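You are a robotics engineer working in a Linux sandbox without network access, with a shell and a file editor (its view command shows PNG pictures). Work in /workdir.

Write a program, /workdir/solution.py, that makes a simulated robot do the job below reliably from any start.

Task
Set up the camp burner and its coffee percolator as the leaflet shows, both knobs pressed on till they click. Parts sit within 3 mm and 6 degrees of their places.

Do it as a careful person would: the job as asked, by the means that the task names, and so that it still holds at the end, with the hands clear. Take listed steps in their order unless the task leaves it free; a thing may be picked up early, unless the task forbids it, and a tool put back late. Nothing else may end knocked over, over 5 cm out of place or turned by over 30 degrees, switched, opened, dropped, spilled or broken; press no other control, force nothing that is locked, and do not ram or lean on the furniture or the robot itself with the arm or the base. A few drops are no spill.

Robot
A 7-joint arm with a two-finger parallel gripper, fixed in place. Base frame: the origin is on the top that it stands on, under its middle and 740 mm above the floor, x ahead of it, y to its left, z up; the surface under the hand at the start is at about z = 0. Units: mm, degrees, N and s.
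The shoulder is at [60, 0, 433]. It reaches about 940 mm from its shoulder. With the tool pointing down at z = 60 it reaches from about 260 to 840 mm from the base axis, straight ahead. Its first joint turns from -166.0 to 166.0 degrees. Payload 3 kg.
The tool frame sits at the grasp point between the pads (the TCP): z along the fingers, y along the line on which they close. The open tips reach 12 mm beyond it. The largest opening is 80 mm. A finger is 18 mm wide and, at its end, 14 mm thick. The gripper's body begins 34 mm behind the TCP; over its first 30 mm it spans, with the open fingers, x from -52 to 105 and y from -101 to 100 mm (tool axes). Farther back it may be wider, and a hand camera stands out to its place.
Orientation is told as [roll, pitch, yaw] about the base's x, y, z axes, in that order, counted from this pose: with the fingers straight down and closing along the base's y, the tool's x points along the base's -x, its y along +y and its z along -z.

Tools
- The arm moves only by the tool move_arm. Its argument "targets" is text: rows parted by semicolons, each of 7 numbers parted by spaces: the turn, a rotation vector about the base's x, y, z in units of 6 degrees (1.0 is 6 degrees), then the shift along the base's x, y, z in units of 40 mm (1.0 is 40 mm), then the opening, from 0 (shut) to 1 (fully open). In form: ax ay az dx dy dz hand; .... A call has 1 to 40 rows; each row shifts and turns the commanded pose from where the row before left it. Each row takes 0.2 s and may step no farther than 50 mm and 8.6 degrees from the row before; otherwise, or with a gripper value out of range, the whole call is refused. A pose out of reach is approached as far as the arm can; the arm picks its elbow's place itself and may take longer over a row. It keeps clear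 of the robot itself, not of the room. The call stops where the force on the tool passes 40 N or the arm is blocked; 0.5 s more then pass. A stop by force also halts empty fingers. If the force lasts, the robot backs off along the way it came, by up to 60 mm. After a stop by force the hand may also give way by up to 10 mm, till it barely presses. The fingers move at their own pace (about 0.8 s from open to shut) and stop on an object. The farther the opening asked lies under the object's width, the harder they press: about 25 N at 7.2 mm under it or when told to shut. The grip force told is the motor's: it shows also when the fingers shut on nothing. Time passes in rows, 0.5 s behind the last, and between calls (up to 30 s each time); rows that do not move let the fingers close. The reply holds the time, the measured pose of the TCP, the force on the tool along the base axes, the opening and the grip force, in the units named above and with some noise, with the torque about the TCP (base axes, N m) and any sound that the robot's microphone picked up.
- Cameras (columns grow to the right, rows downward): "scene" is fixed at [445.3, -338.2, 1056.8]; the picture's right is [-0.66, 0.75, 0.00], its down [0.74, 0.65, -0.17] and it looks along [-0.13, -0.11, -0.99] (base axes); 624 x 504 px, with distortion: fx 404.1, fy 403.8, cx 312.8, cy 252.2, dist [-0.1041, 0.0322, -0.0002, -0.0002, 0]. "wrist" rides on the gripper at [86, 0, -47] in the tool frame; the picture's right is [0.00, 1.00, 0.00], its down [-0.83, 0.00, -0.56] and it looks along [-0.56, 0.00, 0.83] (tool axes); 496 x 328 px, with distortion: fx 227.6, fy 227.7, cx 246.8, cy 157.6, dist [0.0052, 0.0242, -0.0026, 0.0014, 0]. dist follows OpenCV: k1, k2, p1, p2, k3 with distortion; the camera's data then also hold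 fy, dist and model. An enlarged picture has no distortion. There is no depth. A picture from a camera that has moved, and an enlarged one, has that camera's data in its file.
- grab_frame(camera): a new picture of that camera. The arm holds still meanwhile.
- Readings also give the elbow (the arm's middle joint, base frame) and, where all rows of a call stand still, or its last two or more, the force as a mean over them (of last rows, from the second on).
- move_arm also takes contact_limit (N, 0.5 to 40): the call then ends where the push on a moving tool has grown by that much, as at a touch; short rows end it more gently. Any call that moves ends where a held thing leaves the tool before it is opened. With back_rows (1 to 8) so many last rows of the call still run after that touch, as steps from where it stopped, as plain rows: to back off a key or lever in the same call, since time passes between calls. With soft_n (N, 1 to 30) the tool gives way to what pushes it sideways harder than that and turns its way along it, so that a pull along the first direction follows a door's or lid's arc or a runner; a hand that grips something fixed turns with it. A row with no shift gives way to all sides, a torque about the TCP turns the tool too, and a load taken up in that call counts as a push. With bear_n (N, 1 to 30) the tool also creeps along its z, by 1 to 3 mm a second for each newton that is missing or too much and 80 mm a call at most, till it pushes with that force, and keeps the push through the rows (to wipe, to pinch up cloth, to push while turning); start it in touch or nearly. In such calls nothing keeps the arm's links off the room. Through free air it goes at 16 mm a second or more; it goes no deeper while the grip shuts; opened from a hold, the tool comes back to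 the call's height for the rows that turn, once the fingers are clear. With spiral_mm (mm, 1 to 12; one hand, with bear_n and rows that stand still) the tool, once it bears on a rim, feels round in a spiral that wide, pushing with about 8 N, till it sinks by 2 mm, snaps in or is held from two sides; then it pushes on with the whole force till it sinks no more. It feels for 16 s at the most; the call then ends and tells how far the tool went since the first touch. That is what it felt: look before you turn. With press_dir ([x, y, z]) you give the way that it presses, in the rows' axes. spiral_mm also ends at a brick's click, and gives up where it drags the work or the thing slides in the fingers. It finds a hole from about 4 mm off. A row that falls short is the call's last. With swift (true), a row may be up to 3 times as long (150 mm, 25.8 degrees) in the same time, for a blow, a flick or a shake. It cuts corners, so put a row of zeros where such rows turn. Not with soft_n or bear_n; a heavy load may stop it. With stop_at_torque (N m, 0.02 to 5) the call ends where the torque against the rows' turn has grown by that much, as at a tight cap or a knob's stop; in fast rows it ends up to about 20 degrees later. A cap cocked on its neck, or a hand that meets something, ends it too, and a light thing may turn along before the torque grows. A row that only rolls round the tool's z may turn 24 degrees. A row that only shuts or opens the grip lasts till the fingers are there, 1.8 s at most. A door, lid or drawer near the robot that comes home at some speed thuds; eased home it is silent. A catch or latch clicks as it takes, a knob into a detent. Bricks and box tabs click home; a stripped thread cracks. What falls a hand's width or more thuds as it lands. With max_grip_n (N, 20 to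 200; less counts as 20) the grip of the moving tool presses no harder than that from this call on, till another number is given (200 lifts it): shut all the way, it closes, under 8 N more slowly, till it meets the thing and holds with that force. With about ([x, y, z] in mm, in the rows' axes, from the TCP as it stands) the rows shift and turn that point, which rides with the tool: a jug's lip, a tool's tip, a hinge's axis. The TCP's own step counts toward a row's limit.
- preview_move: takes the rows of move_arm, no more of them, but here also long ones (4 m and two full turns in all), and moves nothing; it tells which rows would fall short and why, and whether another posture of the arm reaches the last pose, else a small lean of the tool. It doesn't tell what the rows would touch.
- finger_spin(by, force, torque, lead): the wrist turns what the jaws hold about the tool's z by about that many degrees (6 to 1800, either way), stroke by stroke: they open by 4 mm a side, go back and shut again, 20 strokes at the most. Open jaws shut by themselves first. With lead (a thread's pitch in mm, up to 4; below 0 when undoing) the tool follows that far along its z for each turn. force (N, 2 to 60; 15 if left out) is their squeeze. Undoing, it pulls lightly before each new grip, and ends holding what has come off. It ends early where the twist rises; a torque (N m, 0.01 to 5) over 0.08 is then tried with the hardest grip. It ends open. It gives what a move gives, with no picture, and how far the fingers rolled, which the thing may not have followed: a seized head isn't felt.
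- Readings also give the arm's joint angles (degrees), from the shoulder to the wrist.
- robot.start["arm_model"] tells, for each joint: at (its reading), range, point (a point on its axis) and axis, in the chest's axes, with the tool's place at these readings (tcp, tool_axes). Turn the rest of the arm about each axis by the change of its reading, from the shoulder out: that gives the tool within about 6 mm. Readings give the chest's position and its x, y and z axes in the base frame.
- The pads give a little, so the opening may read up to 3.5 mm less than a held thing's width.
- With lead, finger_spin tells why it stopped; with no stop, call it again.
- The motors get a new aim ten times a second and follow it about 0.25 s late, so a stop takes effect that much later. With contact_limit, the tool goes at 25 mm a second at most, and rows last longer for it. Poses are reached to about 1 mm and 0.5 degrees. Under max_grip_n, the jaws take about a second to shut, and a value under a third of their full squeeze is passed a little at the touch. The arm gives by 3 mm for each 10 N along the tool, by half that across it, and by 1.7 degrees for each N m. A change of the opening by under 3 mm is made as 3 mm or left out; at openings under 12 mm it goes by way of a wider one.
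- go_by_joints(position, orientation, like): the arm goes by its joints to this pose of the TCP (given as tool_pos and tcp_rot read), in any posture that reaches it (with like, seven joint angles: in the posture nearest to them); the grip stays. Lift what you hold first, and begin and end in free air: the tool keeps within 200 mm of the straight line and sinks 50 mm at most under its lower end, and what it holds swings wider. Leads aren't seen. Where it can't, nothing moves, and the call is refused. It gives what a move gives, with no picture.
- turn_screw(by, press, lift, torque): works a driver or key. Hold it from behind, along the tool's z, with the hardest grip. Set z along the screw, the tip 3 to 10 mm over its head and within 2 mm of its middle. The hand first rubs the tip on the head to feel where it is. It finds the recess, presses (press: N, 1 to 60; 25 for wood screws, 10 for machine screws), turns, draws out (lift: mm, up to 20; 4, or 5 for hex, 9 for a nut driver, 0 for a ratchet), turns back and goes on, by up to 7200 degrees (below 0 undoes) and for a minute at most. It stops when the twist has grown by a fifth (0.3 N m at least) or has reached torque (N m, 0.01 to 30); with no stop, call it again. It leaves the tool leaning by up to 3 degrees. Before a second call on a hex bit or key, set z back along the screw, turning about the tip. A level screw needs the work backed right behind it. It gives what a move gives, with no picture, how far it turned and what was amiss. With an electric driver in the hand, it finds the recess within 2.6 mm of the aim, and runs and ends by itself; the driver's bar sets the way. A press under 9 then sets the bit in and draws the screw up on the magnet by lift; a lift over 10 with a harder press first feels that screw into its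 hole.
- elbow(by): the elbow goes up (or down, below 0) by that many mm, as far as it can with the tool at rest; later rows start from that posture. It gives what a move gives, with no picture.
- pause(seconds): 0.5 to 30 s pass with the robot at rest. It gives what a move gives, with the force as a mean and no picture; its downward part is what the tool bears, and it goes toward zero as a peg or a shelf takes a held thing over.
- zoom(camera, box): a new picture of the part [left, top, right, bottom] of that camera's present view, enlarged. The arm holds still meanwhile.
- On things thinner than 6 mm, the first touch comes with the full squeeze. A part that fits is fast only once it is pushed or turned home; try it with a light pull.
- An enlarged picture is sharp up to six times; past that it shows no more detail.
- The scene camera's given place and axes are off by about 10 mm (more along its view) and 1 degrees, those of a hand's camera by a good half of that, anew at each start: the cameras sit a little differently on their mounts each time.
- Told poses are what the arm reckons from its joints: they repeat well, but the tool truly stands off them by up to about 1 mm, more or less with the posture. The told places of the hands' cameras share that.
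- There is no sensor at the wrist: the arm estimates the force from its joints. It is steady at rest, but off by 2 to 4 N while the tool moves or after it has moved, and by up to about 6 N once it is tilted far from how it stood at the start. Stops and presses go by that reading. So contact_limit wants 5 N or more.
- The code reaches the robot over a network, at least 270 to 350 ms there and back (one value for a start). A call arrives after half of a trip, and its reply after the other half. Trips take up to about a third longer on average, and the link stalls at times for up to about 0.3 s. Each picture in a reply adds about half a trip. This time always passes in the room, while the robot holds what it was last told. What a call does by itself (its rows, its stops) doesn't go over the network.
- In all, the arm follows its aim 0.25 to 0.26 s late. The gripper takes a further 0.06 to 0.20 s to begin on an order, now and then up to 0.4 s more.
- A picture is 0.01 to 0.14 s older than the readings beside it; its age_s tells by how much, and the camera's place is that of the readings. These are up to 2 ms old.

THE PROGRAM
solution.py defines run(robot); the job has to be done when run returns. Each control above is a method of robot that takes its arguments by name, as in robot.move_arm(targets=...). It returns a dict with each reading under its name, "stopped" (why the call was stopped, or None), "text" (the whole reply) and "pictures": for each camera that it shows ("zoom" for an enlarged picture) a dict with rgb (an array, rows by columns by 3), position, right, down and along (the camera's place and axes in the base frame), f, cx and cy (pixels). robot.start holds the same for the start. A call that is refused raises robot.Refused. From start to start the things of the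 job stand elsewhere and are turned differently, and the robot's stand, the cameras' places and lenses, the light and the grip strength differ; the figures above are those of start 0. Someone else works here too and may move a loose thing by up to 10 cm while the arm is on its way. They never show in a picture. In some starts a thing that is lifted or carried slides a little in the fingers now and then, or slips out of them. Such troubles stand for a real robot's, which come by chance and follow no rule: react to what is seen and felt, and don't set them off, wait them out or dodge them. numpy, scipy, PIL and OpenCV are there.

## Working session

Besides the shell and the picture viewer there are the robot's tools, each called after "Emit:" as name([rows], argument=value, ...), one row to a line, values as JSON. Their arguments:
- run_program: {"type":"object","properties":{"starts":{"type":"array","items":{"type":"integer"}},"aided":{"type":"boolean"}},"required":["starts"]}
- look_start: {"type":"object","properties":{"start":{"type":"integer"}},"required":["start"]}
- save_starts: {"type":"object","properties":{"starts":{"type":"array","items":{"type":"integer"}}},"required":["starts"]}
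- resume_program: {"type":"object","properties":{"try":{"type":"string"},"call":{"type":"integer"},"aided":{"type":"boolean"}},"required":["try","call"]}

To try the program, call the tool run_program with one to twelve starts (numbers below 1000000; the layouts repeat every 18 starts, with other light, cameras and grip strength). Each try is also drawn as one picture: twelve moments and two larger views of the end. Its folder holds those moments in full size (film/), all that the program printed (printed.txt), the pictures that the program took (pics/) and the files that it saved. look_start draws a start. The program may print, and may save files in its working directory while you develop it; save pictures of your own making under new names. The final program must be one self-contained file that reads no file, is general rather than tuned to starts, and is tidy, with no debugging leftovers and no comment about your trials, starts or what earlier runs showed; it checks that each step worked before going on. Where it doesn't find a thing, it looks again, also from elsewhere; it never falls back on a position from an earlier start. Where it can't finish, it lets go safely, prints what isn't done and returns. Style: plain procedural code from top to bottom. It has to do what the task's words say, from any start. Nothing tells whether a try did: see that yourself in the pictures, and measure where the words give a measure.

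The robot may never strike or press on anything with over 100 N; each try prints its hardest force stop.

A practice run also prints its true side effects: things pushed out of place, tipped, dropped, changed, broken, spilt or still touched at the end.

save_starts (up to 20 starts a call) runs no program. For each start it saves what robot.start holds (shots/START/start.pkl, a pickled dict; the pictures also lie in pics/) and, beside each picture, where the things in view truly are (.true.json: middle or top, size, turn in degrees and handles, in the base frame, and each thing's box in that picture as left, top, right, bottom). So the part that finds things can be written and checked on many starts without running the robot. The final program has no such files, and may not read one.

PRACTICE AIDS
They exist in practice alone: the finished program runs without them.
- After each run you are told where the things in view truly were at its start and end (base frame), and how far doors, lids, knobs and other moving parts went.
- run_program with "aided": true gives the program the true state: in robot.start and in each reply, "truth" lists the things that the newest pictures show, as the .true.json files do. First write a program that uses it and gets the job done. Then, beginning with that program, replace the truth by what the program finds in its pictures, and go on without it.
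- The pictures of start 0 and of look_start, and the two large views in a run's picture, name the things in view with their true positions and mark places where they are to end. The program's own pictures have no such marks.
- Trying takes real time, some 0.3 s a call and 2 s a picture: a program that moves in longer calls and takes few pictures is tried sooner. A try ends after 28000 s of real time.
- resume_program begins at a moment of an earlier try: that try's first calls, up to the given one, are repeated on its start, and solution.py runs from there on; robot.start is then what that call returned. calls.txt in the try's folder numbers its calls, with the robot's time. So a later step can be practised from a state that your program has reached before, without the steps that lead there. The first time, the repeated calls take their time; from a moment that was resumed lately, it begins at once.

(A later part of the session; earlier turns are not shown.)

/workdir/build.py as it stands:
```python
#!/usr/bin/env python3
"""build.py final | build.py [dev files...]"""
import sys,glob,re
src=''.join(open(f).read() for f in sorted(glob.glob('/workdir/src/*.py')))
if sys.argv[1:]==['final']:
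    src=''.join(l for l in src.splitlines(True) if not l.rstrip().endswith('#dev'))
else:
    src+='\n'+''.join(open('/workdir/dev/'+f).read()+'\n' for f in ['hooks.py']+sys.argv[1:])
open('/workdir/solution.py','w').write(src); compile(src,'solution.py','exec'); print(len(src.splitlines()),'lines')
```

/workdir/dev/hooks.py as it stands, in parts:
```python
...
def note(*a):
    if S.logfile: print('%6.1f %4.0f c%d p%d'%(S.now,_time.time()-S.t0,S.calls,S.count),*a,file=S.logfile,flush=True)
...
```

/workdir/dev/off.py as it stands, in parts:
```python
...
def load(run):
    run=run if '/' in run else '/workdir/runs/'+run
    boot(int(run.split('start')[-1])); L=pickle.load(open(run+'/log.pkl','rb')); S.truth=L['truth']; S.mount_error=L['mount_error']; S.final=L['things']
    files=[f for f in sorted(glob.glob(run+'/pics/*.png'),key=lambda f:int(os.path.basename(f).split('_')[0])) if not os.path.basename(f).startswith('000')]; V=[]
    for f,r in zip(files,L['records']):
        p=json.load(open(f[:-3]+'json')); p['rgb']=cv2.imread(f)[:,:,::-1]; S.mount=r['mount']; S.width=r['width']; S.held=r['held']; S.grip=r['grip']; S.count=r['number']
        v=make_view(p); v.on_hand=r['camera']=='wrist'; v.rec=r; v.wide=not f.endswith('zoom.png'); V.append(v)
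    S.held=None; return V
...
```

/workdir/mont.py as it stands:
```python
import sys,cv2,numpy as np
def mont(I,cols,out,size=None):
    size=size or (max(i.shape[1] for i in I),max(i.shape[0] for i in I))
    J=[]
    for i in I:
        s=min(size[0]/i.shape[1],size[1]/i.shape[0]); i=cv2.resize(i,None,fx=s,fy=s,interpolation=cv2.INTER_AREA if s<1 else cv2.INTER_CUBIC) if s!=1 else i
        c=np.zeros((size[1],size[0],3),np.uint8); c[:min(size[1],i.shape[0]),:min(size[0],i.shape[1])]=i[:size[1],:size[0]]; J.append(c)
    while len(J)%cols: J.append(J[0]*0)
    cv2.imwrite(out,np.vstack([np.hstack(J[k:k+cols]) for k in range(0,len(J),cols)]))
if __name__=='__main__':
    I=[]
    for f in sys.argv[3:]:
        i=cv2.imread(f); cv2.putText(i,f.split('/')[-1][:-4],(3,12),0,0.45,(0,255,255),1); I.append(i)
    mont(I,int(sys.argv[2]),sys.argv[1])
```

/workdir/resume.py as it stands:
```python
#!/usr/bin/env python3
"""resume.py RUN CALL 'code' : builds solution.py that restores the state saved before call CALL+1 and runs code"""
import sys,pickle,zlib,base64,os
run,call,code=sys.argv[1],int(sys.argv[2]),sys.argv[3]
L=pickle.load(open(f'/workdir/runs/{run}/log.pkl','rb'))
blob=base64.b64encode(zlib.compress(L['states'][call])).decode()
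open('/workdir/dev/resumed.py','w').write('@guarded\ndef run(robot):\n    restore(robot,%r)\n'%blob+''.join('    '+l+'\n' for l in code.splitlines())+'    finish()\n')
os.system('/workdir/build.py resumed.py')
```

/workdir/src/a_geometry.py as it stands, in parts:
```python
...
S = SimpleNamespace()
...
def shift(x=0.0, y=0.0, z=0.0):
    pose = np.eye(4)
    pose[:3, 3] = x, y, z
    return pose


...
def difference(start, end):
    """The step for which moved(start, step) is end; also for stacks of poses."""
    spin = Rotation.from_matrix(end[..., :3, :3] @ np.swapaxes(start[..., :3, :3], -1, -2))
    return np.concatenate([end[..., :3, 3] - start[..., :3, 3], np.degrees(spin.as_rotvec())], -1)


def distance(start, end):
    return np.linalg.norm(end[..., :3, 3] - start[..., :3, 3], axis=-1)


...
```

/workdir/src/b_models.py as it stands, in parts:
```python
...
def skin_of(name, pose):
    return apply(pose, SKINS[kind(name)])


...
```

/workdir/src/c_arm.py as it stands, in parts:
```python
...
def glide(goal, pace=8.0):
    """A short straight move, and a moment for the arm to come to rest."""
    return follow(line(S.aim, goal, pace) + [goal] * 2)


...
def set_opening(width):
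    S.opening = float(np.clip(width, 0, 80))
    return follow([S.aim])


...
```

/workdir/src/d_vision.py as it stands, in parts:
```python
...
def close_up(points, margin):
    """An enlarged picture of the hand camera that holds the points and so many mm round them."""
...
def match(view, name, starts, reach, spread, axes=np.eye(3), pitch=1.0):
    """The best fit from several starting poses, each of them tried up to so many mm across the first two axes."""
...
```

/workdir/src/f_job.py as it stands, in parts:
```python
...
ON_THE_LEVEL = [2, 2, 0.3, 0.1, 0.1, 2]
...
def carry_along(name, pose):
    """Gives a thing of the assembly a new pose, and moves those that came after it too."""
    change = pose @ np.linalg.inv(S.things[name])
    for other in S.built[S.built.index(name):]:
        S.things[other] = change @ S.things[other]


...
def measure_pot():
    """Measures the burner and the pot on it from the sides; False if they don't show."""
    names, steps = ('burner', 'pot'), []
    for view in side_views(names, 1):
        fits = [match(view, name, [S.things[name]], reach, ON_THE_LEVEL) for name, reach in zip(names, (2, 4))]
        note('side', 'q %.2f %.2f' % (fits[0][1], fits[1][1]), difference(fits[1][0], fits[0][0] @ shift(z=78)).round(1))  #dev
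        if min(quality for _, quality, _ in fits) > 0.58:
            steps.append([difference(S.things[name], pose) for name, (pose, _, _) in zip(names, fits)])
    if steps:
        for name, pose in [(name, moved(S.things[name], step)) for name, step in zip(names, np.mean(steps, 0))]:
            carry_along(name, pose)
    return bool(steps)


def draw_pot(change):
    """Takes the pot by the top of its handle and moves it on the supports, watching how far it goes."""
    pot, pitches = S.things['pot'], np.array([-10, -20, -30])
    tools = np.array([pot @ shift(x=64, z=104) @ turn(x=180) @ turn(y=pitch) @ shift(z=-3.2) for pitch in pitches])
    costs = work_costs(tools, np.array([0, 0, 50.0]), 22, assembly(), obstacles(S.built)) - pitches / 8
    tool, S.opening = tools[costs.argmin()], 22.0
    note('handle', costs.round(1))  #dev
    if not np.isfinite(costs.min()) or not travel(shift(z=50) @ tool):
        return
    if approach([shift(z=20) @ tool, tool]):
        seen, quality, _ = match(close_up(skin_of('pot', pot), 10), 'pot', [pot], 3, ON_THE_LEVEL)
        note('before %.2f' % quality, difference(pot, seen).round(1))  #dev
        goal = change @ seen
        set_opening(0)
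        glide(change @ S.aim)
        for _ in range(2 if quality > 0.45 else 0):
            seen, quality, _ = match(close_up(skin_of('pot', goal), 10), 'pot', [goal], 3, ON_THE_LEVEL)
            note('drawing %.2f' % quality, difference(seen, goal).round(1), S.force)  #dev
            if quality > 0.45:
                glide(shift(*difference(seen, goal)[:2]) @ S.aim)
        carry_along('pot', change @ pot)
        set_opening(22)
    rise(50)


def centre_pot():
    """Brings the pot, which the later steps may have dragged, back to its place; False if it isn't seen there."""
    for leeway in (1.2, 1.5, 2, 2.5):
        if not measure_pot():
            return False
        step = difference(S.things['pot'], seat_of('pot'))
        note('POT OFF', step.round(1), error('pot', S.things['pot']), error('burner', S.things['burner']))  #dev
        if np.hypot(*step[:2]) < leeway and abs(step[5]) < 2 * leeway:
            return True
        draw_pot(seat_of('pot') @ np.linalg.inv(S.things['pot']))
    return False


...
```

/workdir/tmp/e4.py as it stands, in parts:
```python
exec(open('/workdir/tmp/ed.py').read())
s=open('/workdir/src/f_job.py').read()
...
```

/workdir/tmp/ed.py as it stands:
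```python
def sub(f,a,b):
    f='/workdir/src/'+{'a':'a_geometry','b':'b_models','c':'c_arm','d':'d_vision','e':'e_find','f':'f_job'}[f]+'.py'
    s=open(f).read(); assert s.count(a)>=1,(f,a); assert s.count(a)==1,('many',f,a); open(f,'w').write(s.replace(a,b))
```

View /workdir/tmp/m.png

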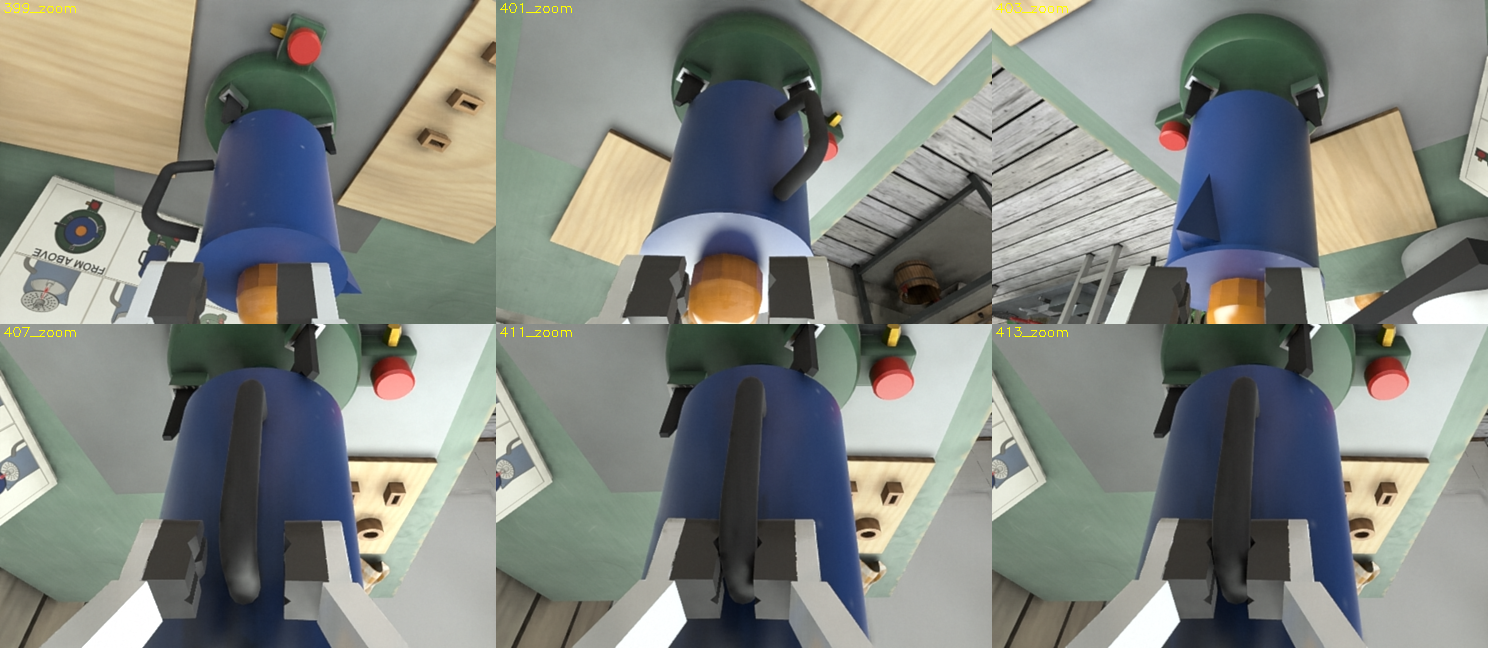

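```bash
cd /workdir && python3 - <<'EOF'
import pickle
L=pickle.load(open('runs/023_start40/log.pkl','rb'))
for r in L['records']:
    print(r['number'],[(t['name'][-6:],t['centre'][:2],t['tilt']) for t in r['truth'] if t['name'] in('coffee pot','pot lid')], r['tool'][:3,3].round(1))
EOF
```

```text
110 [('ee pot', [437.0, -219.0], 0), ('ot lid', [444.0, -228.0], 0)] [ 478.7 -155.7  259.4]
111 [('ee pot', [437.0, -219.0], 0), ('ot lid', [444.0, -228.0], 0)] [ 373.2 -199.3  258.8]
112 [('ee pot', [437.0, -219.0], 0), ('ot lid', [444.0, -228.0], 0)] [ 468.9 -315.4  243.8]
113 [('ee pot', [437.0, -219.0], 0), ('ot lid', [444.0, -228.0], 0)] [ 401.7 -178.   185.1]
114 [('ee pot', [436.0, -218.0], 0), ('ot lid', [443.0, -226.0], 0)] [ 400.4 -176.6  185.1]
115 [('ee pot', [435.0, -217.0], 0), ('ot lid', [442.0, -226.0], 0)] [ 399.5 -176.2  185. ]
116 [('ee pot', [437.0, -219.0], 0), ('ot lid', [444.0, -227.0], 0)] [ 476.5 -154.7  259.5]
117 [('ee pot', [437.0, -219.0], 0), ('ot lid', [444.0, -227.0], 0)] [ 371.8 -198.3  259.7]
118 [('ee pot', [437.0, -219.0], 0), ('ot lid', [444.0, -227.0], 0)] [ 467.3 -314.2  243.8]
119 [('ee pot', [437.0, -219.0], 0), ('ot lid', [444.0, -227.0], 0)] [ 401.7 -177.6  185.5]
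120 [('ee pot', [435.0, -218.0], 0), ('ot lid', [442.0, -226.0], 0)] [ 399.5 -176.9  185.5]
121 [('ee pot', [434.0, -219.0], 0), ('ot lid', [442.0, -227.0], 0)] [ 398.8 -177.8  185.5]
122 [('ee pot', [434.0, -218.0], 0), ('ot lid', [442.0, -227.0], 0)] [ 477.5 -155.1  259.1]
123 [('ee pot', [434.0, -218.0], 0), ('ot lid', [442.0, -227.0], 0)] [ 372.5 -199.   260. ]
124 [('ee pot', [434.0, -218.0], 0), ('ot lid', [442.0, -227.0], 0)] [ 468.1 -315.2  244.1]
125 [('ee pot', [434.0, -218.0], 0), ('ot lid', [442.0, -227.0], 0)] [ 467.9 -315.   304.5]
```

```bash
cd /workdir && cat > tmp/e5.py <<'EOF'
exec(open('/workdir/tmp/ed.py').read())
sub('f','''        goal = change @ seen
        set_opening(0)
        glide(change @ S.aim)
        for _ in range(2 if quality > 0.45 else 0):
            seen, quality, _ = match(close_up(skin_of('pot', goal), 10), 'pot', [goal], 3, ON_THE_LEVEL)
            note('drawing %.2f' % quality, difference(seen, goal).round(1), S.force)  #dev
            if quality > 0.45:
                glide(shift(*difference(seen, goal)[:2]) @ S.aim)
        carry_along('pot', change @ pot)
''','''        goal, aim = change @ seen, change @ S.aim
        set_opening(0)
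        for _ in range(3):
            for pose in (shift(z=4) @ S.aim, shift(z=4) @ aim, aim):
                glide(pose, 2)
            seen, now_quality, _ = match(close_up(skin_of('pot', goal), 10), 'pot', [goal], 3, ON_THE_LEVEL)
            note('drawing %.2f' % now_quality, difference(seen, goal).round(1), S.force)  #dev
            if min(quality, now_quality) < 0.45 or distance(seen, goal) < 0.6:
                break
            aim = shift(*difference(seen, goal)[:2]) @ aim
        carry_along('pot', change @ pot)
''')
sub('f',"and moves it on the supports, watching how far it goes.","and lifts it over a little, watching how far it goes.")
sub('f',"def draw_pot(change)","def shift_pot(change)")
sub('f',"        draw_pot(seat_of","        shift_pot(seat_of")
sub('f',"if min(quality for _, quality, _ in fits) > 0.58:","if min(quality for _, quality, _ in fits) > 0.62:")
sub('f',"zip(names, np.mean(steps, 0))","zip(names, np.median(steps, 0))")
EOF
python3 tmp/e5.py && ./resume.py 019_start40 331 '
S.opening=0.0
S.things["burner"]=shift(-2.5,0.7)@S.things["burner"]
note("result",centre_pot())
rise(60)
'
```

```text
1625 lines
```

Emit:
resume_program(try="019_start40", call=331, aided=true)

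```text
start 40: the program ran to its end; ended at 762 s after 29 calls; force stops 0; side effects: none; picture: runs/024_start40/film.png
truly, at the start (base frame, mm): camp burner middle [455.0, -215.0, 24.0], turned 131.0 degrees; burner head middle [681.0, -468.0, 21.0], turned 89.0 degrees; burner cap middle [725.0, -388.0, 16.0], turned 148.0 degrees; pot support middle [671.0, -277.0, 35.0], turned 130.0 degrees; pot support middle [633.0, -309.0, 35.0], turned 130.0 degrees; pot support middle [595.0, -341.0, 35.0], turned 130.0 degrees; coffee pot middle [278.0, -137.0, 68.0], turned 165.0 degrees; pump stem middle [462.0, -426.0, 64.0], turned 49.0 degrees; coffee basket middle [227.0, 6.0, 27.0], turned 135.0 degrees; spreader plate middle [260.0, 138.0, 10.0], turned -155.0 degrees; pot lid middle [391.0, -45.0, 19.0], turned 135.0 degrees; gas knob middle [737.0, -307.0, 16.0], turned 30.0 degrees; lid knob middle [582.0, -515.0, 21.0], turned -9.0 degrees; coffee pot board middle [296.0, -55.0, 4.0], turned 135.0 degrees
truly, at the end (base frame, mm): camp burner middle [455.0, -214.0, 24.0], turned 132.0 degrees; pot support middle [433.0, -184.0, 61.0], turned 101.0 degrees; pot support middle [482.0, -241.0, 61.0], turned -18.0 degrees; pot support middle [410.0, -256.0, 61.0], turned -139.0 degrees; coffee pot middle [434.0, -218.0, 138.0], turned 131.0 degrees; pot lid middle [441.0, -226.0, 203.0], turned 116.0 degrees; gas knob middle [509.0, -167.0, 34.0], turned 42.0 degrees; lid knob middle [441.0, -226.0, 215.0], turned -42.0 degrees; burner board middle [632.0, -385.0, 12.0], turned 130.0 degrees; percolator leaflet middle [184.0, -394.0, 133.0], turned 122.0 degrees; coffee pot board middle [296.0, -55.0, 4.0], turned 135.0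 degrees
```

```bash
cd /workdir && ./lg 024_start40 0 9999 all | grep -v travel | head -30; python3 - <<'EOF'
import pickle
L=pickle.load(open('runs/024_start40/log.pkl','rb'))
for r in L['records']:
    print(r['number'],[(t['name'][-6:],t['centre'],t['tilt']) for t in r['truth'] if t['name'] in('coffee pot','pot lid')], r['tool'][:3,3].round(1))
EOF
```

```text
700 c333 p110 side q .82 .80 [-3.3 2.2 0 0 0 .7]
706 c335 p111 side q .89 .81 [-3. 1.4 0 0 0 .5]
712 c337 p112 side q .79 .85 [-2. 1. 0 0 0 .4]
712 c337 p112 POT OFF [-3. 2.1 0 0 0 .5] err [.3 -.2 .1] tilt 0/0 yaw -0 err [-.4 .8 .1] tilt 0/0 yaw -1
712 c337 p112 handle [2.4 9. inf]
724 c341 p113 before .75 [.5 -.4 .1 0 0 -.1]
731 c346 p114 drawing .64 [-.2 -.7 -.1 0 0 -.4] [1.6 1. 3.5]
737 c350 p115 drawing .70 [.5 .2 -.1 0 0 .2] [1. 1.5 4.3]
746 c354 p116 side q .79 .82 [0 .2 0 0 0 .6]
751 c356 p117 side q .91 .79 [0 -.4 0 0 0 .4]
757 c358 p118 side q .80 .86 [.9 -1. 0 0 0 .2]
757 c358 p118 POT OFF [0 .2 0 0 0 .4] err [.4 .5 .1] tilt 0/0 yaw 0 err [-.3 .7 .1] tilt 0/0 yaw -1
757 c358 p118 result True
761 c360 p119 END
110 [('ee pot', [437.0, -219.0, 138.0], 0), ('ot lid', [444.0, -228.0, 203.0], 0)] [ 478.4 -155.7  258.8]
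111 [('ee pot', [437.0, -219.0, 138.0], 0), ('ot lid', [444.0, -228.0, 203.0], 0)] [ 373.6 -199.5  258.9]
112 [('ee pot', [437.0, -219.0, 138.0], 0), ('ot lid', [444.0, -228.0, 203.0], 0)] [ 469.3 -315.3  244.1]
113 [('ee pot', [437.0, -219.0, 138.0], 0), ('ot lid', [444.0, -228.0, 203.0], 0)] [ 402.3 -178.8  186.2]
114 [('ee pot', [434.0, -217.0, 138.0], 0), ('ot lid', [442.0, -226.0, 203.0], 0)] [ 398.9 -176.8  186.7]
115 [('ee pot', [434.0, -217.0, 138.0], 1), ('ot lid', [441.0, -227.0, 203.0], 1)] [ 398.8 -177.7  186.9]
116 [('ee pot', [434.0, -218.0, 138.0], 0), ('ot lid', [441.0, -226.0, 203.0], 0)] [ 475.1 -153.6  259.6]
117 [('ee pot', [434.0, -218.0, 138.0], 0), ('ot lid', [441.0, -226.0, 203.0], 0)] [ 370.6 -198.3  259.5]
118 [('ee pot', [434.0, -218.0, 138.0], 0), ('ot lid', [441.0, -226.0, 203.0], 0)] [ 465.9 -313.8  244.8]
119 [('ee pot', [434.0, -218.0, 138.0], 0), ('ot lid', [441.0, -226.0, 203.0], 0)] [ 466.  -314.   304.9]
```

```bash
cd /workdir && ./build.py
```

```text
1615 lines
```

Emit:
run_program(starts=[44,45,46,47,48,49])

```text
start 44: the program ran to its end; ended at 721 s after 335 calls; force stops 0; side effects: none; picture: runs/025_start44/film.png
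truly, at the start (base frame, mm): camp burner middle [145.0, -485.0, 24.0], turned 90.0 degrees; burner head middle [290.0, -583.0, 13.0], turned -171.0 degrees; burner cap middle [24.0, -798.0, 13.0], turned -47.0 degrees; pot support middle [275.0, -651.0, 35.0], turned 87.0 degrees; pot support middle [225.0, -649.0, 35.0], turned 87.0 degrees; pot support middle [175.0, -646.0, 35.0], turned 87.0 degrees; coffee pot middle [86.0, -325.0, 68.0], turned 156.0 degrees; pump stem middle [162.0, -707.0, 68.0], turned -160.0 degrees; coffee basket middle [177.0, -156.0, 27.0], turned 89.0 degrees; spreader plate middle [299.0, -139.0, 14.0], turned -3.0 degrees; pot lid middle [287.0, -315.0, 19.0], turned 117.0 degrees; gas knob middle [100.0, -806.0, 16.0], turned 17.0 degrees; lid knob middle [188.0, -807.0, 21.0], turned 25.0 degrees; percolator leaflet middle [-149.0, -585.0, 133.0], turned 89.0 degrees; coffee pot board middle [181.0, -248.0, 4.0], turned 89.0 degrees; burner board middle [172.0, -704.0, 12.0], turned 87.0 degrees
truly, at the end (base frame, mm): camp burner middle [145.0, -485.0, 24.0], turned 90.0 degrees; pot support middle [149.0, -448.0, 61.0], turned 60.0 degrees; pot support middle [148.0, -523.0, 61.0], turned -60.0 degrees; pot support middle [83.0, -486.0, 61.0], turned 180.0 degrees; coffee pot middle [127.0, -473.0, 138.0], turned 90.0 degrees; pot lid middle [128.0, -484.0, 203.0], turned 117.0 degrees; gas knob middle [217.0, -485.0, 34.0], turned -87.0 degrees; lid knob middle [128.0, -484.0, 215.0], turned -45.0 degrees; percolator leaflet middle [-149.0, -585.0, 133.0], turned 89.0 degrees; burner board middle [172.0, -704.0, 12.0], turned 87.0 degrees; coffee pot board middle [181.0, -248.0, 4.0], turned 89.0 degrees

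start 45: the program ran to its end; ended at 337 s after 154 calls; force stops 0; side effects: none; picture: runs/025_start45/film.png
truly, at the start (base frame, mm): camp burner middle [199.0, -480.0, 24.0], turned 88.0 degrees; burner head middle [123.0, -719.0, 21.0], turned 3.0 degrees; burner cap middle [75.0, -800.0, 13.0], turned -27.0 degrees; pot support middle [320.0, -650.0, 35.0], turned 90.0 degrees; pot support middle [270.0, -650.0, 35.0], turned 90.0 degrees; pot support middle [220.0, -650.0, 35.0], turned 90.0 degrees; coffee pot middle [150.0, -293.0, 68.0], turned 120.0 degrees; pump stem middle [94.0, -633.0, 68.0], turned -150.0 degrees; coffee basket middle [215.0, -156.0, 27.0], turned 90.0 degrees; spreader plate middle [311.0, -143.0, 14.0], turned -101.0 degrees; pot lid middle [341.0, -315.0, 19.0], turned 141.0 degrees; gas knob middle [266.0, -799.0, 16.0], turned 69.0 degrees; lid knob middle [221.0, -595.0, 21.0], turned -24.0 degrees; percolator leaflet middle [-119.0, -488.0, 133.0], turned 87.0 degrees
truly, at the end (base frame, mm): camp burner middle [199.0, -480.0, 24.0], turned 88.0 degrees; burner head middle [181.0, -479.0, 48.0], turned -33.0 degrees; burner cap middle [75.0, -800.0, 13.0], turned -27.0 degrees; pot support middle [320.0, -650.0, 35.0], turned 90.0 degrees; pot support middle [270.0, -650.0, 35.0], turned 90.0 degrees; coffee pot middle [150.0, -293.0, 68.0], turned 120.0 degrees; pump stem middle [94.0, -633.0, 68.0], turned -150.0 degrees; coffee basket middle [215.0, -156.0, 27.0], turned 90.0 degrees; spreader plate middle [311.0, -143.0, 14.0], turned -101.0 degrees; pot lid middle [341.0, -315.0, 19.0], turned 141.0 degrees; gas knob middle [271.0, -483.0, 34.0], turned -38.0 degrees; coffee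 pot board middle [220.0, -248.0, 4.0], turned 90.0 degrees
Not done: burner cap, support 1, support 2, support 3, pot, pump stem, basket, spreader plate, lid, lid knob

start 46: the program ran to its end; ended at 759 s after 350 calls; force stops 0; side effects: none; picture: runs/025_start46/film.png
truly, at the start (base frame, mm): camp burner middle [189.0, -497.0, 24.0], turned 91.0 degrees; burner head middle [341.0, -737.0, 22.0], turned 147.0 degrees; burner cap middle [197.0, -732.0, 16.0], turned -72.0 degrees; pot support middle [320.0, -662.0, 35.0], turned 87.0 degrees; pot support middle [270.0, -659.0, 35.0], turned 87.0 degrees; pot support middle [220.0, -657.0, 35.0], turned 87.0 degrees; coffee pot middle [128.0, -293.0, 68.0], turned 112.0 degrees; pump stem middle [136.0, -645.0, 68.0], turned 87.0 degrees; spreader plate middle [340.0, -165.0, 14.0], turned -7.0 degrees; pot lid middle [300.0, -334.0, 19.0], turned -152.0 degrees; gas knob middle [180.0, -808.0, 16.0], turned -146.0 degrees; lid knob middle [117.0, -761.0, 21.0], turned -141.0 degrees; coffee pot board middle [204.0, -258.0, 4.0], turned 82.0 degrees
truly, at the end (base frame, mm): camp burner middle [189.0, -497.0, 24.0], turned 91.0 degrees; pot support middle [191.0, -460.0, 61.0], turned 60.0 degrees; pot support middle [193.0, -535.0, 61.0], turned -60.0 degrees; pot support middle [128.0, -498.0, 61.0], turned 180.0 degrees; coffee pot middle [171.0, -487.0, 138.0], turned 88.0 degrees; pot lid middle [170.0, -498.0, 203.0], turned 176.0 degrees; gas knob middle [261.0, -497.0, 34.0], turned 111.0 degrees; lid knob middle [170.0, -498.0, 215.0], turned 129.0 degrees; burner board middle [217.0, -714.0, 12.0], turned 87.0 degrees; percolator leaflet middle [-124.0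, -480.0, 133.0], turned 103.0 degrees; coffee pot board middle [204.0, -258.0, 4.0], turned 82.0 degrees

start 47: the program ran to its end; ended at 296 s after 116 calls; force stops 0; side effects: none; picture: runs/025_start47/film.png
truly, at the start (base frame, mm): camp burner middle [150.0, -481.0, 24.0], turned 93.0 degrees; burner head middle [74.0, -640.0, 21.0], turned 128.0 degrees; burner cap middle [46.0, -743.0, 16.0], turned 61.0 degrees; pot support middle [255.0, -640.0, 35.0], turned 98.0 degrees; pot support middle [205.0, -646.0, 35.0], turned 98.0 degrees; pot support middle [155.0, -653.0, 35.0], turned 98.0 degrees; coffee pot middle [100.0, -293.0, 68.0], turned 120.0 degrees; pump stem middle [158.0, -777.0, 68.0], turned 98.0 degrees; coffee basket middle [165.0, -156.0, 27.0], turned 90.0 degrees; spreader plate middle [272.0, -120.0, 14.0], turned 102.0 degrees; pot lid middle [245.0, -308.0, 19.0], turned 90.0 degrees; gas knob middle [288.0, -652.0, 16.0], turned -89.0 degrees; lid knob middle [223.0, -781.0, 21.0], turned 88.0 degrees; percolator leaflet middle [-139.0, -364.0, 133.0], turned 90.0 degrees; coffee pot board middle [170.0, -248.0, 4.0], turned 90.0 degrees; burner board middle [163.0, -710.0, 12.0], turned 98.0 degrees
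truly, at the end (base frame, mm): camp burner middle [150.0, -481.0, 24.0], turned 93.0 degrees; burner head middle [86.0, -580.0, 15.0], turned 114.0 degrees; burner cap middle [46.0, -743.0, 16.0], turned 61.0 degrees; pot support middle [255.0, -640.0, 35.0], turned 98.0 degrees; pot support middle [205.0, -646.0, 35.0], turned 98.0 degrees; pot support middle [155.0, -653.0, 35.0], turned 98.0 degrees; coffee pot middle [100.0, -293.0, 68.0], turned 120.0 degrees; pump stem middle [158.0, -777.0, 68.0], turned 98.0 degrees; coffee basket middle [165.0, -156.0, 27.0], turned 90.0 degrees; spreader plate middle [272.0, -120.0, 14.0], turned 102.0 degrees; pot lid middle [245.0, -308.0, 19.0], turned 90.0 degrees; gas knob middle [222.0, -477.0, 34.0], turned -82.0 degrees; lid knob middle [223.0, -781.0, 21.0], turned 88.0 degrees; burner board middle [163.0, -710.0, 12.0], turned 98.0 degrees; yellow cloth middle [224.0, -937.0, 19.0], its own corners [[229.0, -946.0, 1.0], [218.0, -851.0, 6.0], [203.0, -856.0, 23.0], [298.0, -1011.0, 1.0]], 29% lying open
Not done: burner head, burner cap, support 1, support 2, support 3, pot, pump stem, basket, spreader plate, lid, lid knob

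start 48: the program ran to its end; ended at 731 s after 337 calls; force stops 0; side effects: none; picture: runs/025_start48/film.png
truly, at the start (base frame, mm): camp burner middle [162.0, -493.0, 24.0], turned -50.0 degrees; burner head middle [109.0, -308.0, 21.0], turned 135.0 degrees; burner cap middle [-131.0, -339.0, 16.0], turned -62.0 degrees; pot support middle [-16.0, -438.0, 35.0], turned -47.0 degrees; pot support middle [21.0, -404.0, 35.0], turned -47.0 degrees; pot support middle [57.0, -370.0, 35.0], turned -47.0 degrees; coffee pot middle [364.0, -576.0, 68.0], turned -13.0 degrees; pump stem middle [56.0, -243.0, 68.0], turned 16.0 degrees; coffee basket middle [420.0, -717.0, 27.0], turned -43.0 degrees; spreader plate middle [303.0, -758.0, 14.0], turned 12.0 degrees; pot lid middle [231.0, -653.0, 19.0], turned -142.0 degrees; gas knob middle [-72.0, -305.0, 16.0], turned 172.0 degrees; lid knob middle [6.0, -191.0, 21.0], turned -35.0 degrees; burner board middle [18.0, -328.0, 12.0], turned -47.0 degrees; yellow cloth middle [-185.0, -203.0, 19.0], its own corners [[-194.0, -200.0, 1.0], [-119.0, -259.0, 6.0], [-112.0, -245.0, 23.0], [-290.0, -203.0, 1.0]], 29% lying open
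truly, at the end (base frame, mm): camp burner middle [162.0, -493.0, 24.0], turned -50.0 degrees; pot support middle [184.0, -524.0, 61.0], turned -80.0 degrees; pot support middle [135.0, -466.0, 61.0], turned 160.0 degrees; pot support middle [209.0, -453.0, 61.0], turned 40.0 degrees; coffee pot middle [183.0, -490.0, 138.0], turned -50.0 degrees; pot lid middle [176.0, -482.0, 203.0], turned 171.0 degrees; gas knob middle [107.0, -539.0, 34.0], turned 167.0 degrees; lid knob middle [176.0, -482.0, 215.0], turned -24.0 degrees; burner board middle [19.0, -328.0, 12.0], turned -47.0 degrees; percolator leaflet middle [423.0, -266.0, 133.0], turned -34.0 degrees; coffee pot board middle [350.0, -658.0, 4.0], turned -43.0 degrees

start 49: the program ran to its end; ended at 753 s after 351 calls; force stops 0; side effects: none; picture: runs/025_start49/film.png
truly, at the start (base frame, mm): camp burner middle [479.0, -178.0, 24.0], turned -179.0 degrees; burner head middle [175.0, -314.0, 22.0], turned -123.0 degrees; burner cap middle [164.0, -224.0, 16.0], turned -76.0 degrees; pot support middle [280.0, -337.0, 35.0], turned -8.0 degrees; pot support middle [287.0, -288.0, 35.0], turned -8.0 degrees; pot support middle [294.0, -238.0, 35.0], turned -8.0 degrees; coffee pot middle [656.0, -150.0, 68.0], turned 30.0 degrees; pump stem middle [324.0, -116.0, 68.0], turned -134.0 degrees; coffee basket middle [794.0, -215.0, 27.0], turned 0.0 degrees; spreader plate middle [803.0, -345.0, 14.0], turned -163.0 degrees; pot lid middle [642.0, -295.0, 19.0], turned 0.0 degrees; gas knob middle [174.0, -89.0, 16.0], turned -45.0 degrees; lid knob middle [247.0, -152.0, 21.0], turned -76.0 degrees; burner board middle [237.0, -230.0, 12.0], turned -8.0 degrees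; coffee pot board middle [702.0, -220.0, 4.0], turned 0.0 degrees; percolator leaflet middle [508.0, 75.0, 133.0], turned 3.0 degrees
truly, at the end (base frame, mm): camp burner middle [479.0, -178.0, 24.0], turned -179.0 degrees; pot support middle [441.0, -174.0, 61.0], turned 151.0 degrees; pot support middle [517.0, -174.0, 61.0], turned 31.0 degrees; pot support middle [480.0, -240.0, 61.0], turned -89.0 degrees; coffee pot middle [469.0, -196.0, 138.0], turned -179.0 degrees; pot lid middle [480.0, -195.0, 203.0], turned -29.0 degrees; gas knob middle [478.0, -106.0, 34.0], turned 0.0 degrees; lid knob middle [480.0, -195.0, 215.0], turned -60.0 degrees; coffee pot board middle [702.0, -220.0, 4.0], turned 0.0 degrees; percolator leaflet middle [508.0, 75.0, 133.0], turned 3.0 degrees; burner board middle [237.0, -230.0, 12.0], turned -8.0 degrees
```

```bash
cd /workdir; ./lg 025_start45 150 9999 all | head -70
```

```text
150 c62 p29 check gas knob q .85 0 [.4 -.1 0 0 .2 0] at [270. -482. 26.] tilt 0
150 c62 p29 travel [165. -708. 250.] 19
156 c65 p31 look burner head .91 at [123. -719. 8.] tilt 0
156 c65 p31 hold burner head cost 2.0 (0, 0, 5) of 58
156 c65 p31 travel [123. -719. 70.] 15
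163 c68 p32 look burner head .81 at [123. -719. 8.] tilt 0
169 c71 p32 down [-.6 -.2 -.1 0 -.2 .1]
171 c72 p32 shut 47.0
173 c73 p32 lifted 47.0
173 c73 p32 travel [180. -478. 105.] 38
178 c74 p32 < move_arm [182.4, -594.4, 118.9] [-1.0, -.7, -.3] 4.5 row 21: the held thing left the tool; the commanded pose is now the measured one
178 c74 p32 put down burner head [123. -719. 8.] .8333334758789602
178 c74 p32 LOST burner head
178 c74 p32 travel [224. -280. 333.] 24
184 c76 p33 zoom for burner head .70
184 c77 p34 seen burner head .80 at [181. -608. 8.] tilt 0
184 c77 p34 travel [223. -619. 251.] 22
192 c80 p36 look burner head .91 at [182. -607. 8.] tilt 0
192 c80 p36 hold burner head cost 3.4 (10, 0, 12) of 12
192 c80 p36 travel [181. -607. 70.] 30
201 c83 p37 look burner head .86 at [181. -607. 8.] tilt 0
208 c86 p37 down [0 -.4 -.4 0 .1 .2]
210 c87 p37 shut 47.5
212 c88 p37 lifted 47.5
212 c88 p37 travel [180. -479. 105.] 14
216 c90 p38 in hand burner head q .80 .80 [-.1 .1 .1 .1 0 0] [-.1 .1 .1 .1 0 0] at [180. -479. 78.] tilt 0
216 c91 p39 target burner q .92 [.6 -.1 0 0 0 -.1]
221 c94 p39 entry [.1 .6 .1 .4 .1 -.2]
224 c95 p39 < move_arm [180.7, -479.9, 62.1] [-2.2, .8, 3.9] 47.5 row 5: touch
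224 c95 p39 sunk [.3 -.5 0 0 .2 .2] [-2.2 .8 3.9] 47.5 False
228 c98 p40 check burner head q .85 0 [.2 -.7 -.1 -.1 .1 0] at [181. -480. 35.] tilt 0
228 c98 p40 travel [-51. -389. 243.] 19
233 c101 p42 look burner cap .10 at [-58. -346. 5.] tilt 15
233 c101 p42 zoom for burner cap .53
233 c102 p43 seen burner cap .29 at [-28. -338. 0] tilt 0
233 c102 p43 zoom for burner cap .51
233 c103 p44 seen burner cap .23 at [-222. -371. 0] tilt 0
233 c103 p44 zoom for burner cap .46
233 c104 p45 seen burner cap .30 at [-28. -338. 0] tilt 0
233 c104 p45 travel [224. -280. 333.] 20
242 c106 p46 zoom for burner cap .82
242 c107 p47 seen burner cap .58 at [-62. -347. 0] tilt 0
242 c107 p47 travel [-40. -385. 243.] 20
249 c110 p49 look burner cap .11 at [-58. -346. 5.] tilt 15
249 c110 p49 zoom for burner cap .48
249 c111 p50 seen burner cap .30 at [-27. -338. 0] tilt 0
249 c111 p50 zoom for burner cap .48
249 c112 p51 seen burner cap .30 at [-205. -322. 6.] tilt 21
249 c112 p51 zoom for burner cap .47
249 c113 p52 seen burner cap .30 at [-28. -338. 8.] tilt 0
249 c113 p52 travel [224. -280. 333.] 20
257 c115 p53 zoom for burner cap .88
257 c116 p54 seen burner cap .60 at [-58. -346. 8.] tilt 0
257 c116 p54 travel [-46. -388. 251.] 20
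264 c119 p56 look burner cap .10 at [-54. -342. 0] tilt 0
264 c119 p56 zoom for burner cap .48
264 c120 p57 seen burner cap .31 at [-205. -325. 5.] tilt 22
264 c120 p57 zoom for burner cap .44
264 c121 p58 seen burner cap .32 at [-28. -338. 8.] tilt 0
264 c121 p58 zoom for burner cap .42
264 c122 p59 seen burner cap .31 at [-28. -338. 8.] tilt 0
264 c122 p59 travel [224. -280. 333.] 20
274 c124 p60 zoom for burner cap .86
274 c125 p61 seen burner cap .58 at [-58. -346. 8.] tilt 0
274 c125 p61 travel [-46. -388. 251.] 20
285 c128 p63 look burner cap .19 at [-50. -341. 6.] tilt 13
285 c128 p63 zoom for burner cap .55
285 c129 p64 seen burner cap .31 at [-28. -338. 8.] tilt 0
285 c129 p64 zoom for burner cap .45
285 c130 p65 seen burner cap .31 at [-28. -338. 8.] tilt 0
```

```bash
cd /workdir && ./lg 025_start47 130 9999 all | head -70
```

```text
135 c55 p28 < move_arm [222.1, -476.2, 55.7] [.0, 1.7, -.5] .0 heard: snap row 4: touch
135 c55 p28 pressed 12 [0 .9 1.9 -.2 0 .2] [0 1.7 -.5] True
139 c58 p29 check gas knob q .90 0 [.3 -.4 .2 -.2 .1 0] at [222. -478. 26.] tilt 0
139 c58 p29 travel [118. -640. 250.] 17
144 c61 p31 look burner head .89 at [74. -640. 8.] tilt 0
144 c61 p31 hold burner head cost 1.9 (0, 0, 22) of 131
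144 c61 p31 travel [74. -640. 70.] 14
151 c64 p32 look burner head .86 at [74. -640. 8.] tilt 0
158 c67 p32 down [0 .4 -.1 -.3 .1 -.1]
159 c68 p32 shut 47.2
162 c69 p32 lifted 47.2
162 c69 p32 travel [132. -482. 105.] 13
164 c70 p32 < move_arm [104.8, -564.3, 87.8] [-.3, -.8, -1.7] .0 row 6: the held thing left the tool; the commanded pose is now the measured one
164 c70 p32 put down burner head [74. -640. 8.] .8333333650597896
164 c70 p32 LOST burner head
164 c70 p32 travel [153. -289. 333.] 24
170 c72 p33 zoom for burner head .54
170 c73 p34 seen burner head .49 at [84. -580. 5.] tilt 23
170 c73 p34 travel [177. -711. 333.] 26
178 c75 p35 travel [163. -512. 333.] 14
182 c77 p36 zoom for burner head .55
182 c78 p37 seen burner head .42 at [79. -572. 5.] tilt 15
182 c78 p37 travel [231. -201. 333.] 21
189 c80 p38 zoom for burner head .50
189 c81 p39 seen burner head .41 at [88. -580. 5.] tilt 21
189 c81 p39 travel [241. -769. 333.] 34
199 c83 p40 travel [279. -342. 333.] 26
206 c85 p41 zoom for burner head .51
206 c86 p42 seen burner head .35 at [84. -580. 6.] tilt 23
206 c86 p42 travel [286. -640. 333.] 20
212 c88 p43 travel [82. -229. 333.] 28
220 c90 p44 travel [105. -760. 333.] 32
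227 c92 p45 travel [162. -282. 263.] 29
235 c94 p46 zoom for burner head .51
235 c95 p47 seen burner head .49 at [84. -579. 5.] tilt 22
235 c95 p47 travel [177. -711. 263.] 26
243 c97 p48 travel [163. -512. 263.] 14
247 c99 p49 zoom for burner head .49
247 c100 p50 seen burner head .50 at [77. -572. 5.] tilt 21
247 c100 p50 travel [231. -202. 263.] 21
254 c102 p51 travel [241. -769. 263.] 34
262 c104 p52 travel [279. -342. 263.] 26
269 c106 p53 zoom for burner head .44
269 c107 p54 seen burner head .32 at [84. -578. 5.] tilt 21
269 c107 p54 travel [286. -641. 263.] 20
276 c109 p55 zoom for burner head .31
276 c110 p56 seen burner head .30 at [88. -587. 5.] tilt 22
276 c110 p56 travel [72. -234. 263.] 28
284 c112 p57 travel [106. -760. 263.] 32
296 c116 p59 END
```

```bash
cd /workdir && for s in 44 46 48 49; do echo == $s; ./lg 025_start$s | grep -v 'check\|side\|before\|handle'; done; cat > tmp/pic.py <<'EOF'
import sys,glob,os
sys.path.insert(0,'/workdir')
from mont import mont
run=sys.argv[1]; files=[f for f in sorted(glob.glob(f'/workdir/runs/{run}/pics/*.png'),key=lambda f:int(os.path.basename(f).split('_')[0])) if not os.path.basename(f).startswith('000')]
os.system('python3 /workdir/mont.py /workdir/tmp/m.png %s %s'%(sys.argv[2],' '.join(files[int(n)-1] for n in sys.argv[3:])))
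EOF
python3 tmp/pic.py 025_start47 3 33 34 37 39 47 50
```

```text
== 44
179 c73 p33 in hand burner head q .22 .82 [0 .4 -.1 -.1 0 0] [-.8 .5 4.8 -.3 -.5 -.1] at [127. -484. 77.] tilt 0
244 c106 p43 look support 1 .39 at [176. -638. 8.] tilt 0
283 c127 p49 look support 2 .39 at [226. -641. 8.] tilt 0
321 c148 p55 look support 3 .37 at [277. -645. 8.] tilt 0
329 c151 p56 look support 3 .48 at [276. -642. 8.] tilt 0
351 c163 p58 sunk [.4 1.1 1.5 .2 -.2 .3] [1. 1.5 2.4] 4.0 False
474 c217 p75 hold basket cost 7.3 (30, 0, 20) of 16
626 c290 p95 in hand lid knob q .24 .59 [.3 0 .3 0 0 0] [-1.1 .1 2.3 0 -1.1 0] at [128. -486. 243.] tilt 0
633 c295 p96 sunk [.5 -.5 1.6 -.1 -.3 0] [-.5 .7 2.2] 34.2 False
671 c312 p101 POT OFF [-.9 2. 0 0 0 .2] at [129. -488. 78.] tilt 0 at [128. -486. 0] tilt 0
690 c321 p103 drawing .66 [-1.2 0 -.1 0 0 -.4] [.6 -.5 .2]
695 c325 p104 drawing .66 [-.3 -.3 -.1 0 0 -.5] [1.3 .2 .4]
716 c333 p107 POT OFF [.1 -.2 0 0 0 .4] at [128. -486. 78.] tilt 0 at [128. -486. 0] tilt 0
720 c335 p108 END
== 46
108 c38 p26 look gas knob .00 at [182. -804. 8.] tilt 0
165 c62 p34 sunk [.3 -.5 1.6 0 .1 -.1] [-1.2 -.6 .1] 27.0 False
277 c121 p51 look support 1 .46 at [220. -650. 8.] tilt 0
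277 c121 p51 hold support 1 cost 9.1 (38, 6, 0) of 1
334 c144 p57 look support 2 .50 at [270. -653. 8.] tilt 0
364 c155 p59 in hand support 2 q .50 .79 [0 .1 0 -.1 0 .1] [-3.7 .1 .1 -.1 -1.4 .2] at [196. -543. 78.] tilt 0
371 c160 p60 sunk [-.7 .6 10.1 0 0 .4] [2.3 1.8 -1.8] 4.0 False
375 c163 p61 in hand support 2 q .51 .69 [0 0 0 0 0 .1] [-4.4 0 .9 0 -.2 -.1] at [197. -543. 77.] tilt 0
383 c168 p62 sunk [-.1 .9 9.7 .1 0 .3] [-.9 1.8 -1.5] 4.0 False
387 c171 p63 in hand support 2 q .52 .79 [0 0 0 0 0 0] [-3.4 0 .4 0 -.6 0] at [199. -545. 78.] tilt 0
395 c176 p64 sunk [-.2 -.1 14.5 .1 -.1 0] [-1.3 0 -.1] 4.0 False
399 c179 p65 in hand support 2 q .53 .80 [0 0 0 0 0 0] [-3.2 0 .2 0 -.7 0] at [195. -541. 77.] tilt 0
416 c190 p69 look support 3 .46 at [321. -655. 8.] tilt 0
438 c200 p71 in hand support 3 q .59 .71 [.1 .1 .1 -.1 -.1 0] [3.3 .2 -1.4 -.1 .3 .1] at [197. -454. 77.] tilt 0
754 c348 p113 POT OFF [-.4 .3 0 0 0 .7] at [171. -499. 78.] tilt 0 at [171. -499. 0] tilt 0
758 c350 p114 END
== 48
275 c124 p49 look support 2 .46 at [25. -410. 8.] tilt 0
314 c145 p55 look support 3 .48 at [-10. -444. 8.] tilt 0
386 c176 p63 in hand pot q .63 .76 [-.6 -.2 .1 .2 .1 0] [-1.1 -.1 -1.9 .1 -.2 -.1] at [176. -482. 118.] tilt 1
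394 c181 p64 sunk [.4 -.6 1.7 -.3 .2 -.5] [-.8 .6 -2.3] 3.3 False
466 c215 p74 GRASP FAILED .0
475 c220 p76 look basket .00 at [425. -716. 8.] tilt 0
508 c235 p81 in hand basket q .30 .96 [.3 .5 0 .1 0 0] [.2 .6 6.6 .2 .1 0] at [177. -483. 232.] tilt 0
636 c298 p99 in hand lid knob q .50 .50 [-.1 .4 -.1 0 0 0] [-4.4 .3 3.4 .1 .9 .1] at [178. -484. 244.] tilt 1
644 c303 p100 sunk [-.4 -.4 2. 0 -.1 .1] [-1.8 -.8 1.3] 35.1 False
681 c318 p105 POT OFF [.7 2.6 -.3 -.2 -.2 .7] at [176. -485. 78.] tilt 0 at [177. -482. 0] tilt 0
702 c327 p107 drawing .63 [.2 .4 -.1 0 0 -.4] [-2.6 -1.3 1.8]
726 c335 p110 POT OFF [-.1 -.4 0 0 0 -.1] at [177. -482. 78.] tilt 0 at [177. -482. 0] tilt 0
730 c337 p111 END
== 49
90 c31 p22 blocker pump stem
118 c42 p25 put down pump stem [384. -325. 0] .8333334643612649
141 c53 p29 hold gas knob cost 11.2 (38, 6, 0) of 1
322 c148 p55 look support 2 .37 at [295. -288. 8.] tilt 0
487 c223 p76 target pot q .80 [2.2 .4 -.1 0 -.1 -.4]
533 c243 p81 in hand basket q .33 .92 [-.2 -.1 .2 .2 -.1 0] [-.3 -.2 4.4 .2 -.4 0] at [481. -194. 231.] tilt 0
666 c311 p100 sunk [.2 -.2 1.6 -.1 0 -.3] [-.8 0 3.1] 35.0 False
701 c328 p105 POT OFF [-1.3 2. .1 0 0 .9] at [481. -197. 78.] tilt 0 at [479. -195. 0] tilt 0
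720 c337 p107 drawing .62 [.4 -.9 -.1 0 0 0] [.2 -1.3 2.3]
726 c341 p108 drawing .74 [-.2 .5 -.1 0 0 .6] [-1.1 0 2.7]
748 c349 p111 POT OFF [-.4 -.3 .1 0 0 1.] at [479. -195. 78.] tilt 0 at [479. -195. 0] tilt 0
752 c351 p112 END
```

View /workdir/tmp/m.png

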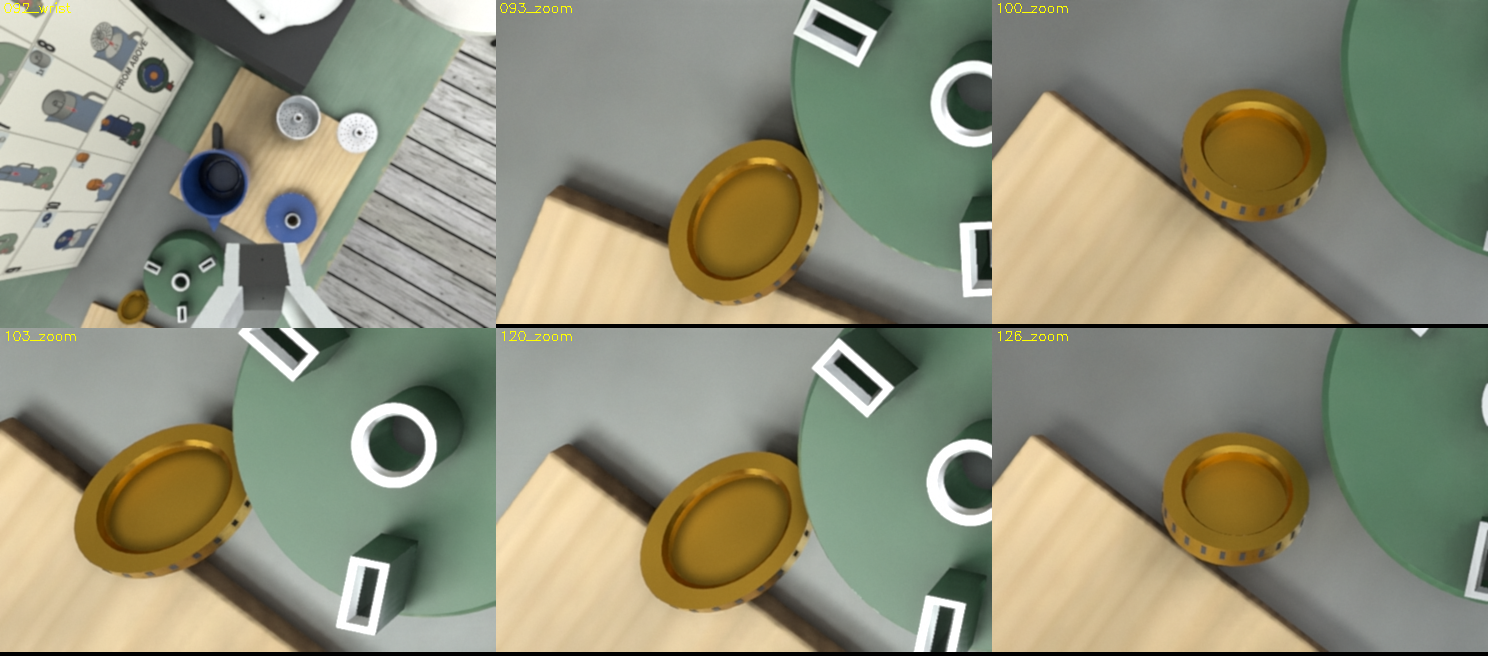

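```bash
cd /workdir
./lg 025_start45 0 110 all | grep -i 'cap\|travel' | tail -22; python3 tmp/pic.py 025_start45 3 46 47 41 42 43 44
```

```text
2 c1 p0 travel [322. -411. 373.] 27
8 c4 p2 travel [175. -442. 373.] 12
14 c7 p4 travel [175. -473. 192.] 14
19 c9 p5 travel [133. -497. 186.] 43
30 c12 p6 travel [187. -527. 186.] 18
35 c14 p7 travel [215. -287. 333.] 19
48 c23 p15 zoom for burner cap .81
48 c24 p16 seen burner cap .60 at [-62. -347. 0] tilt 0
48 c24 p16 travel [209. -697. 333.] 25
82 c31 p22 travel [297. -769. 250.] 11
98 c34 p24 travel [266. -798. 59.] 14
```

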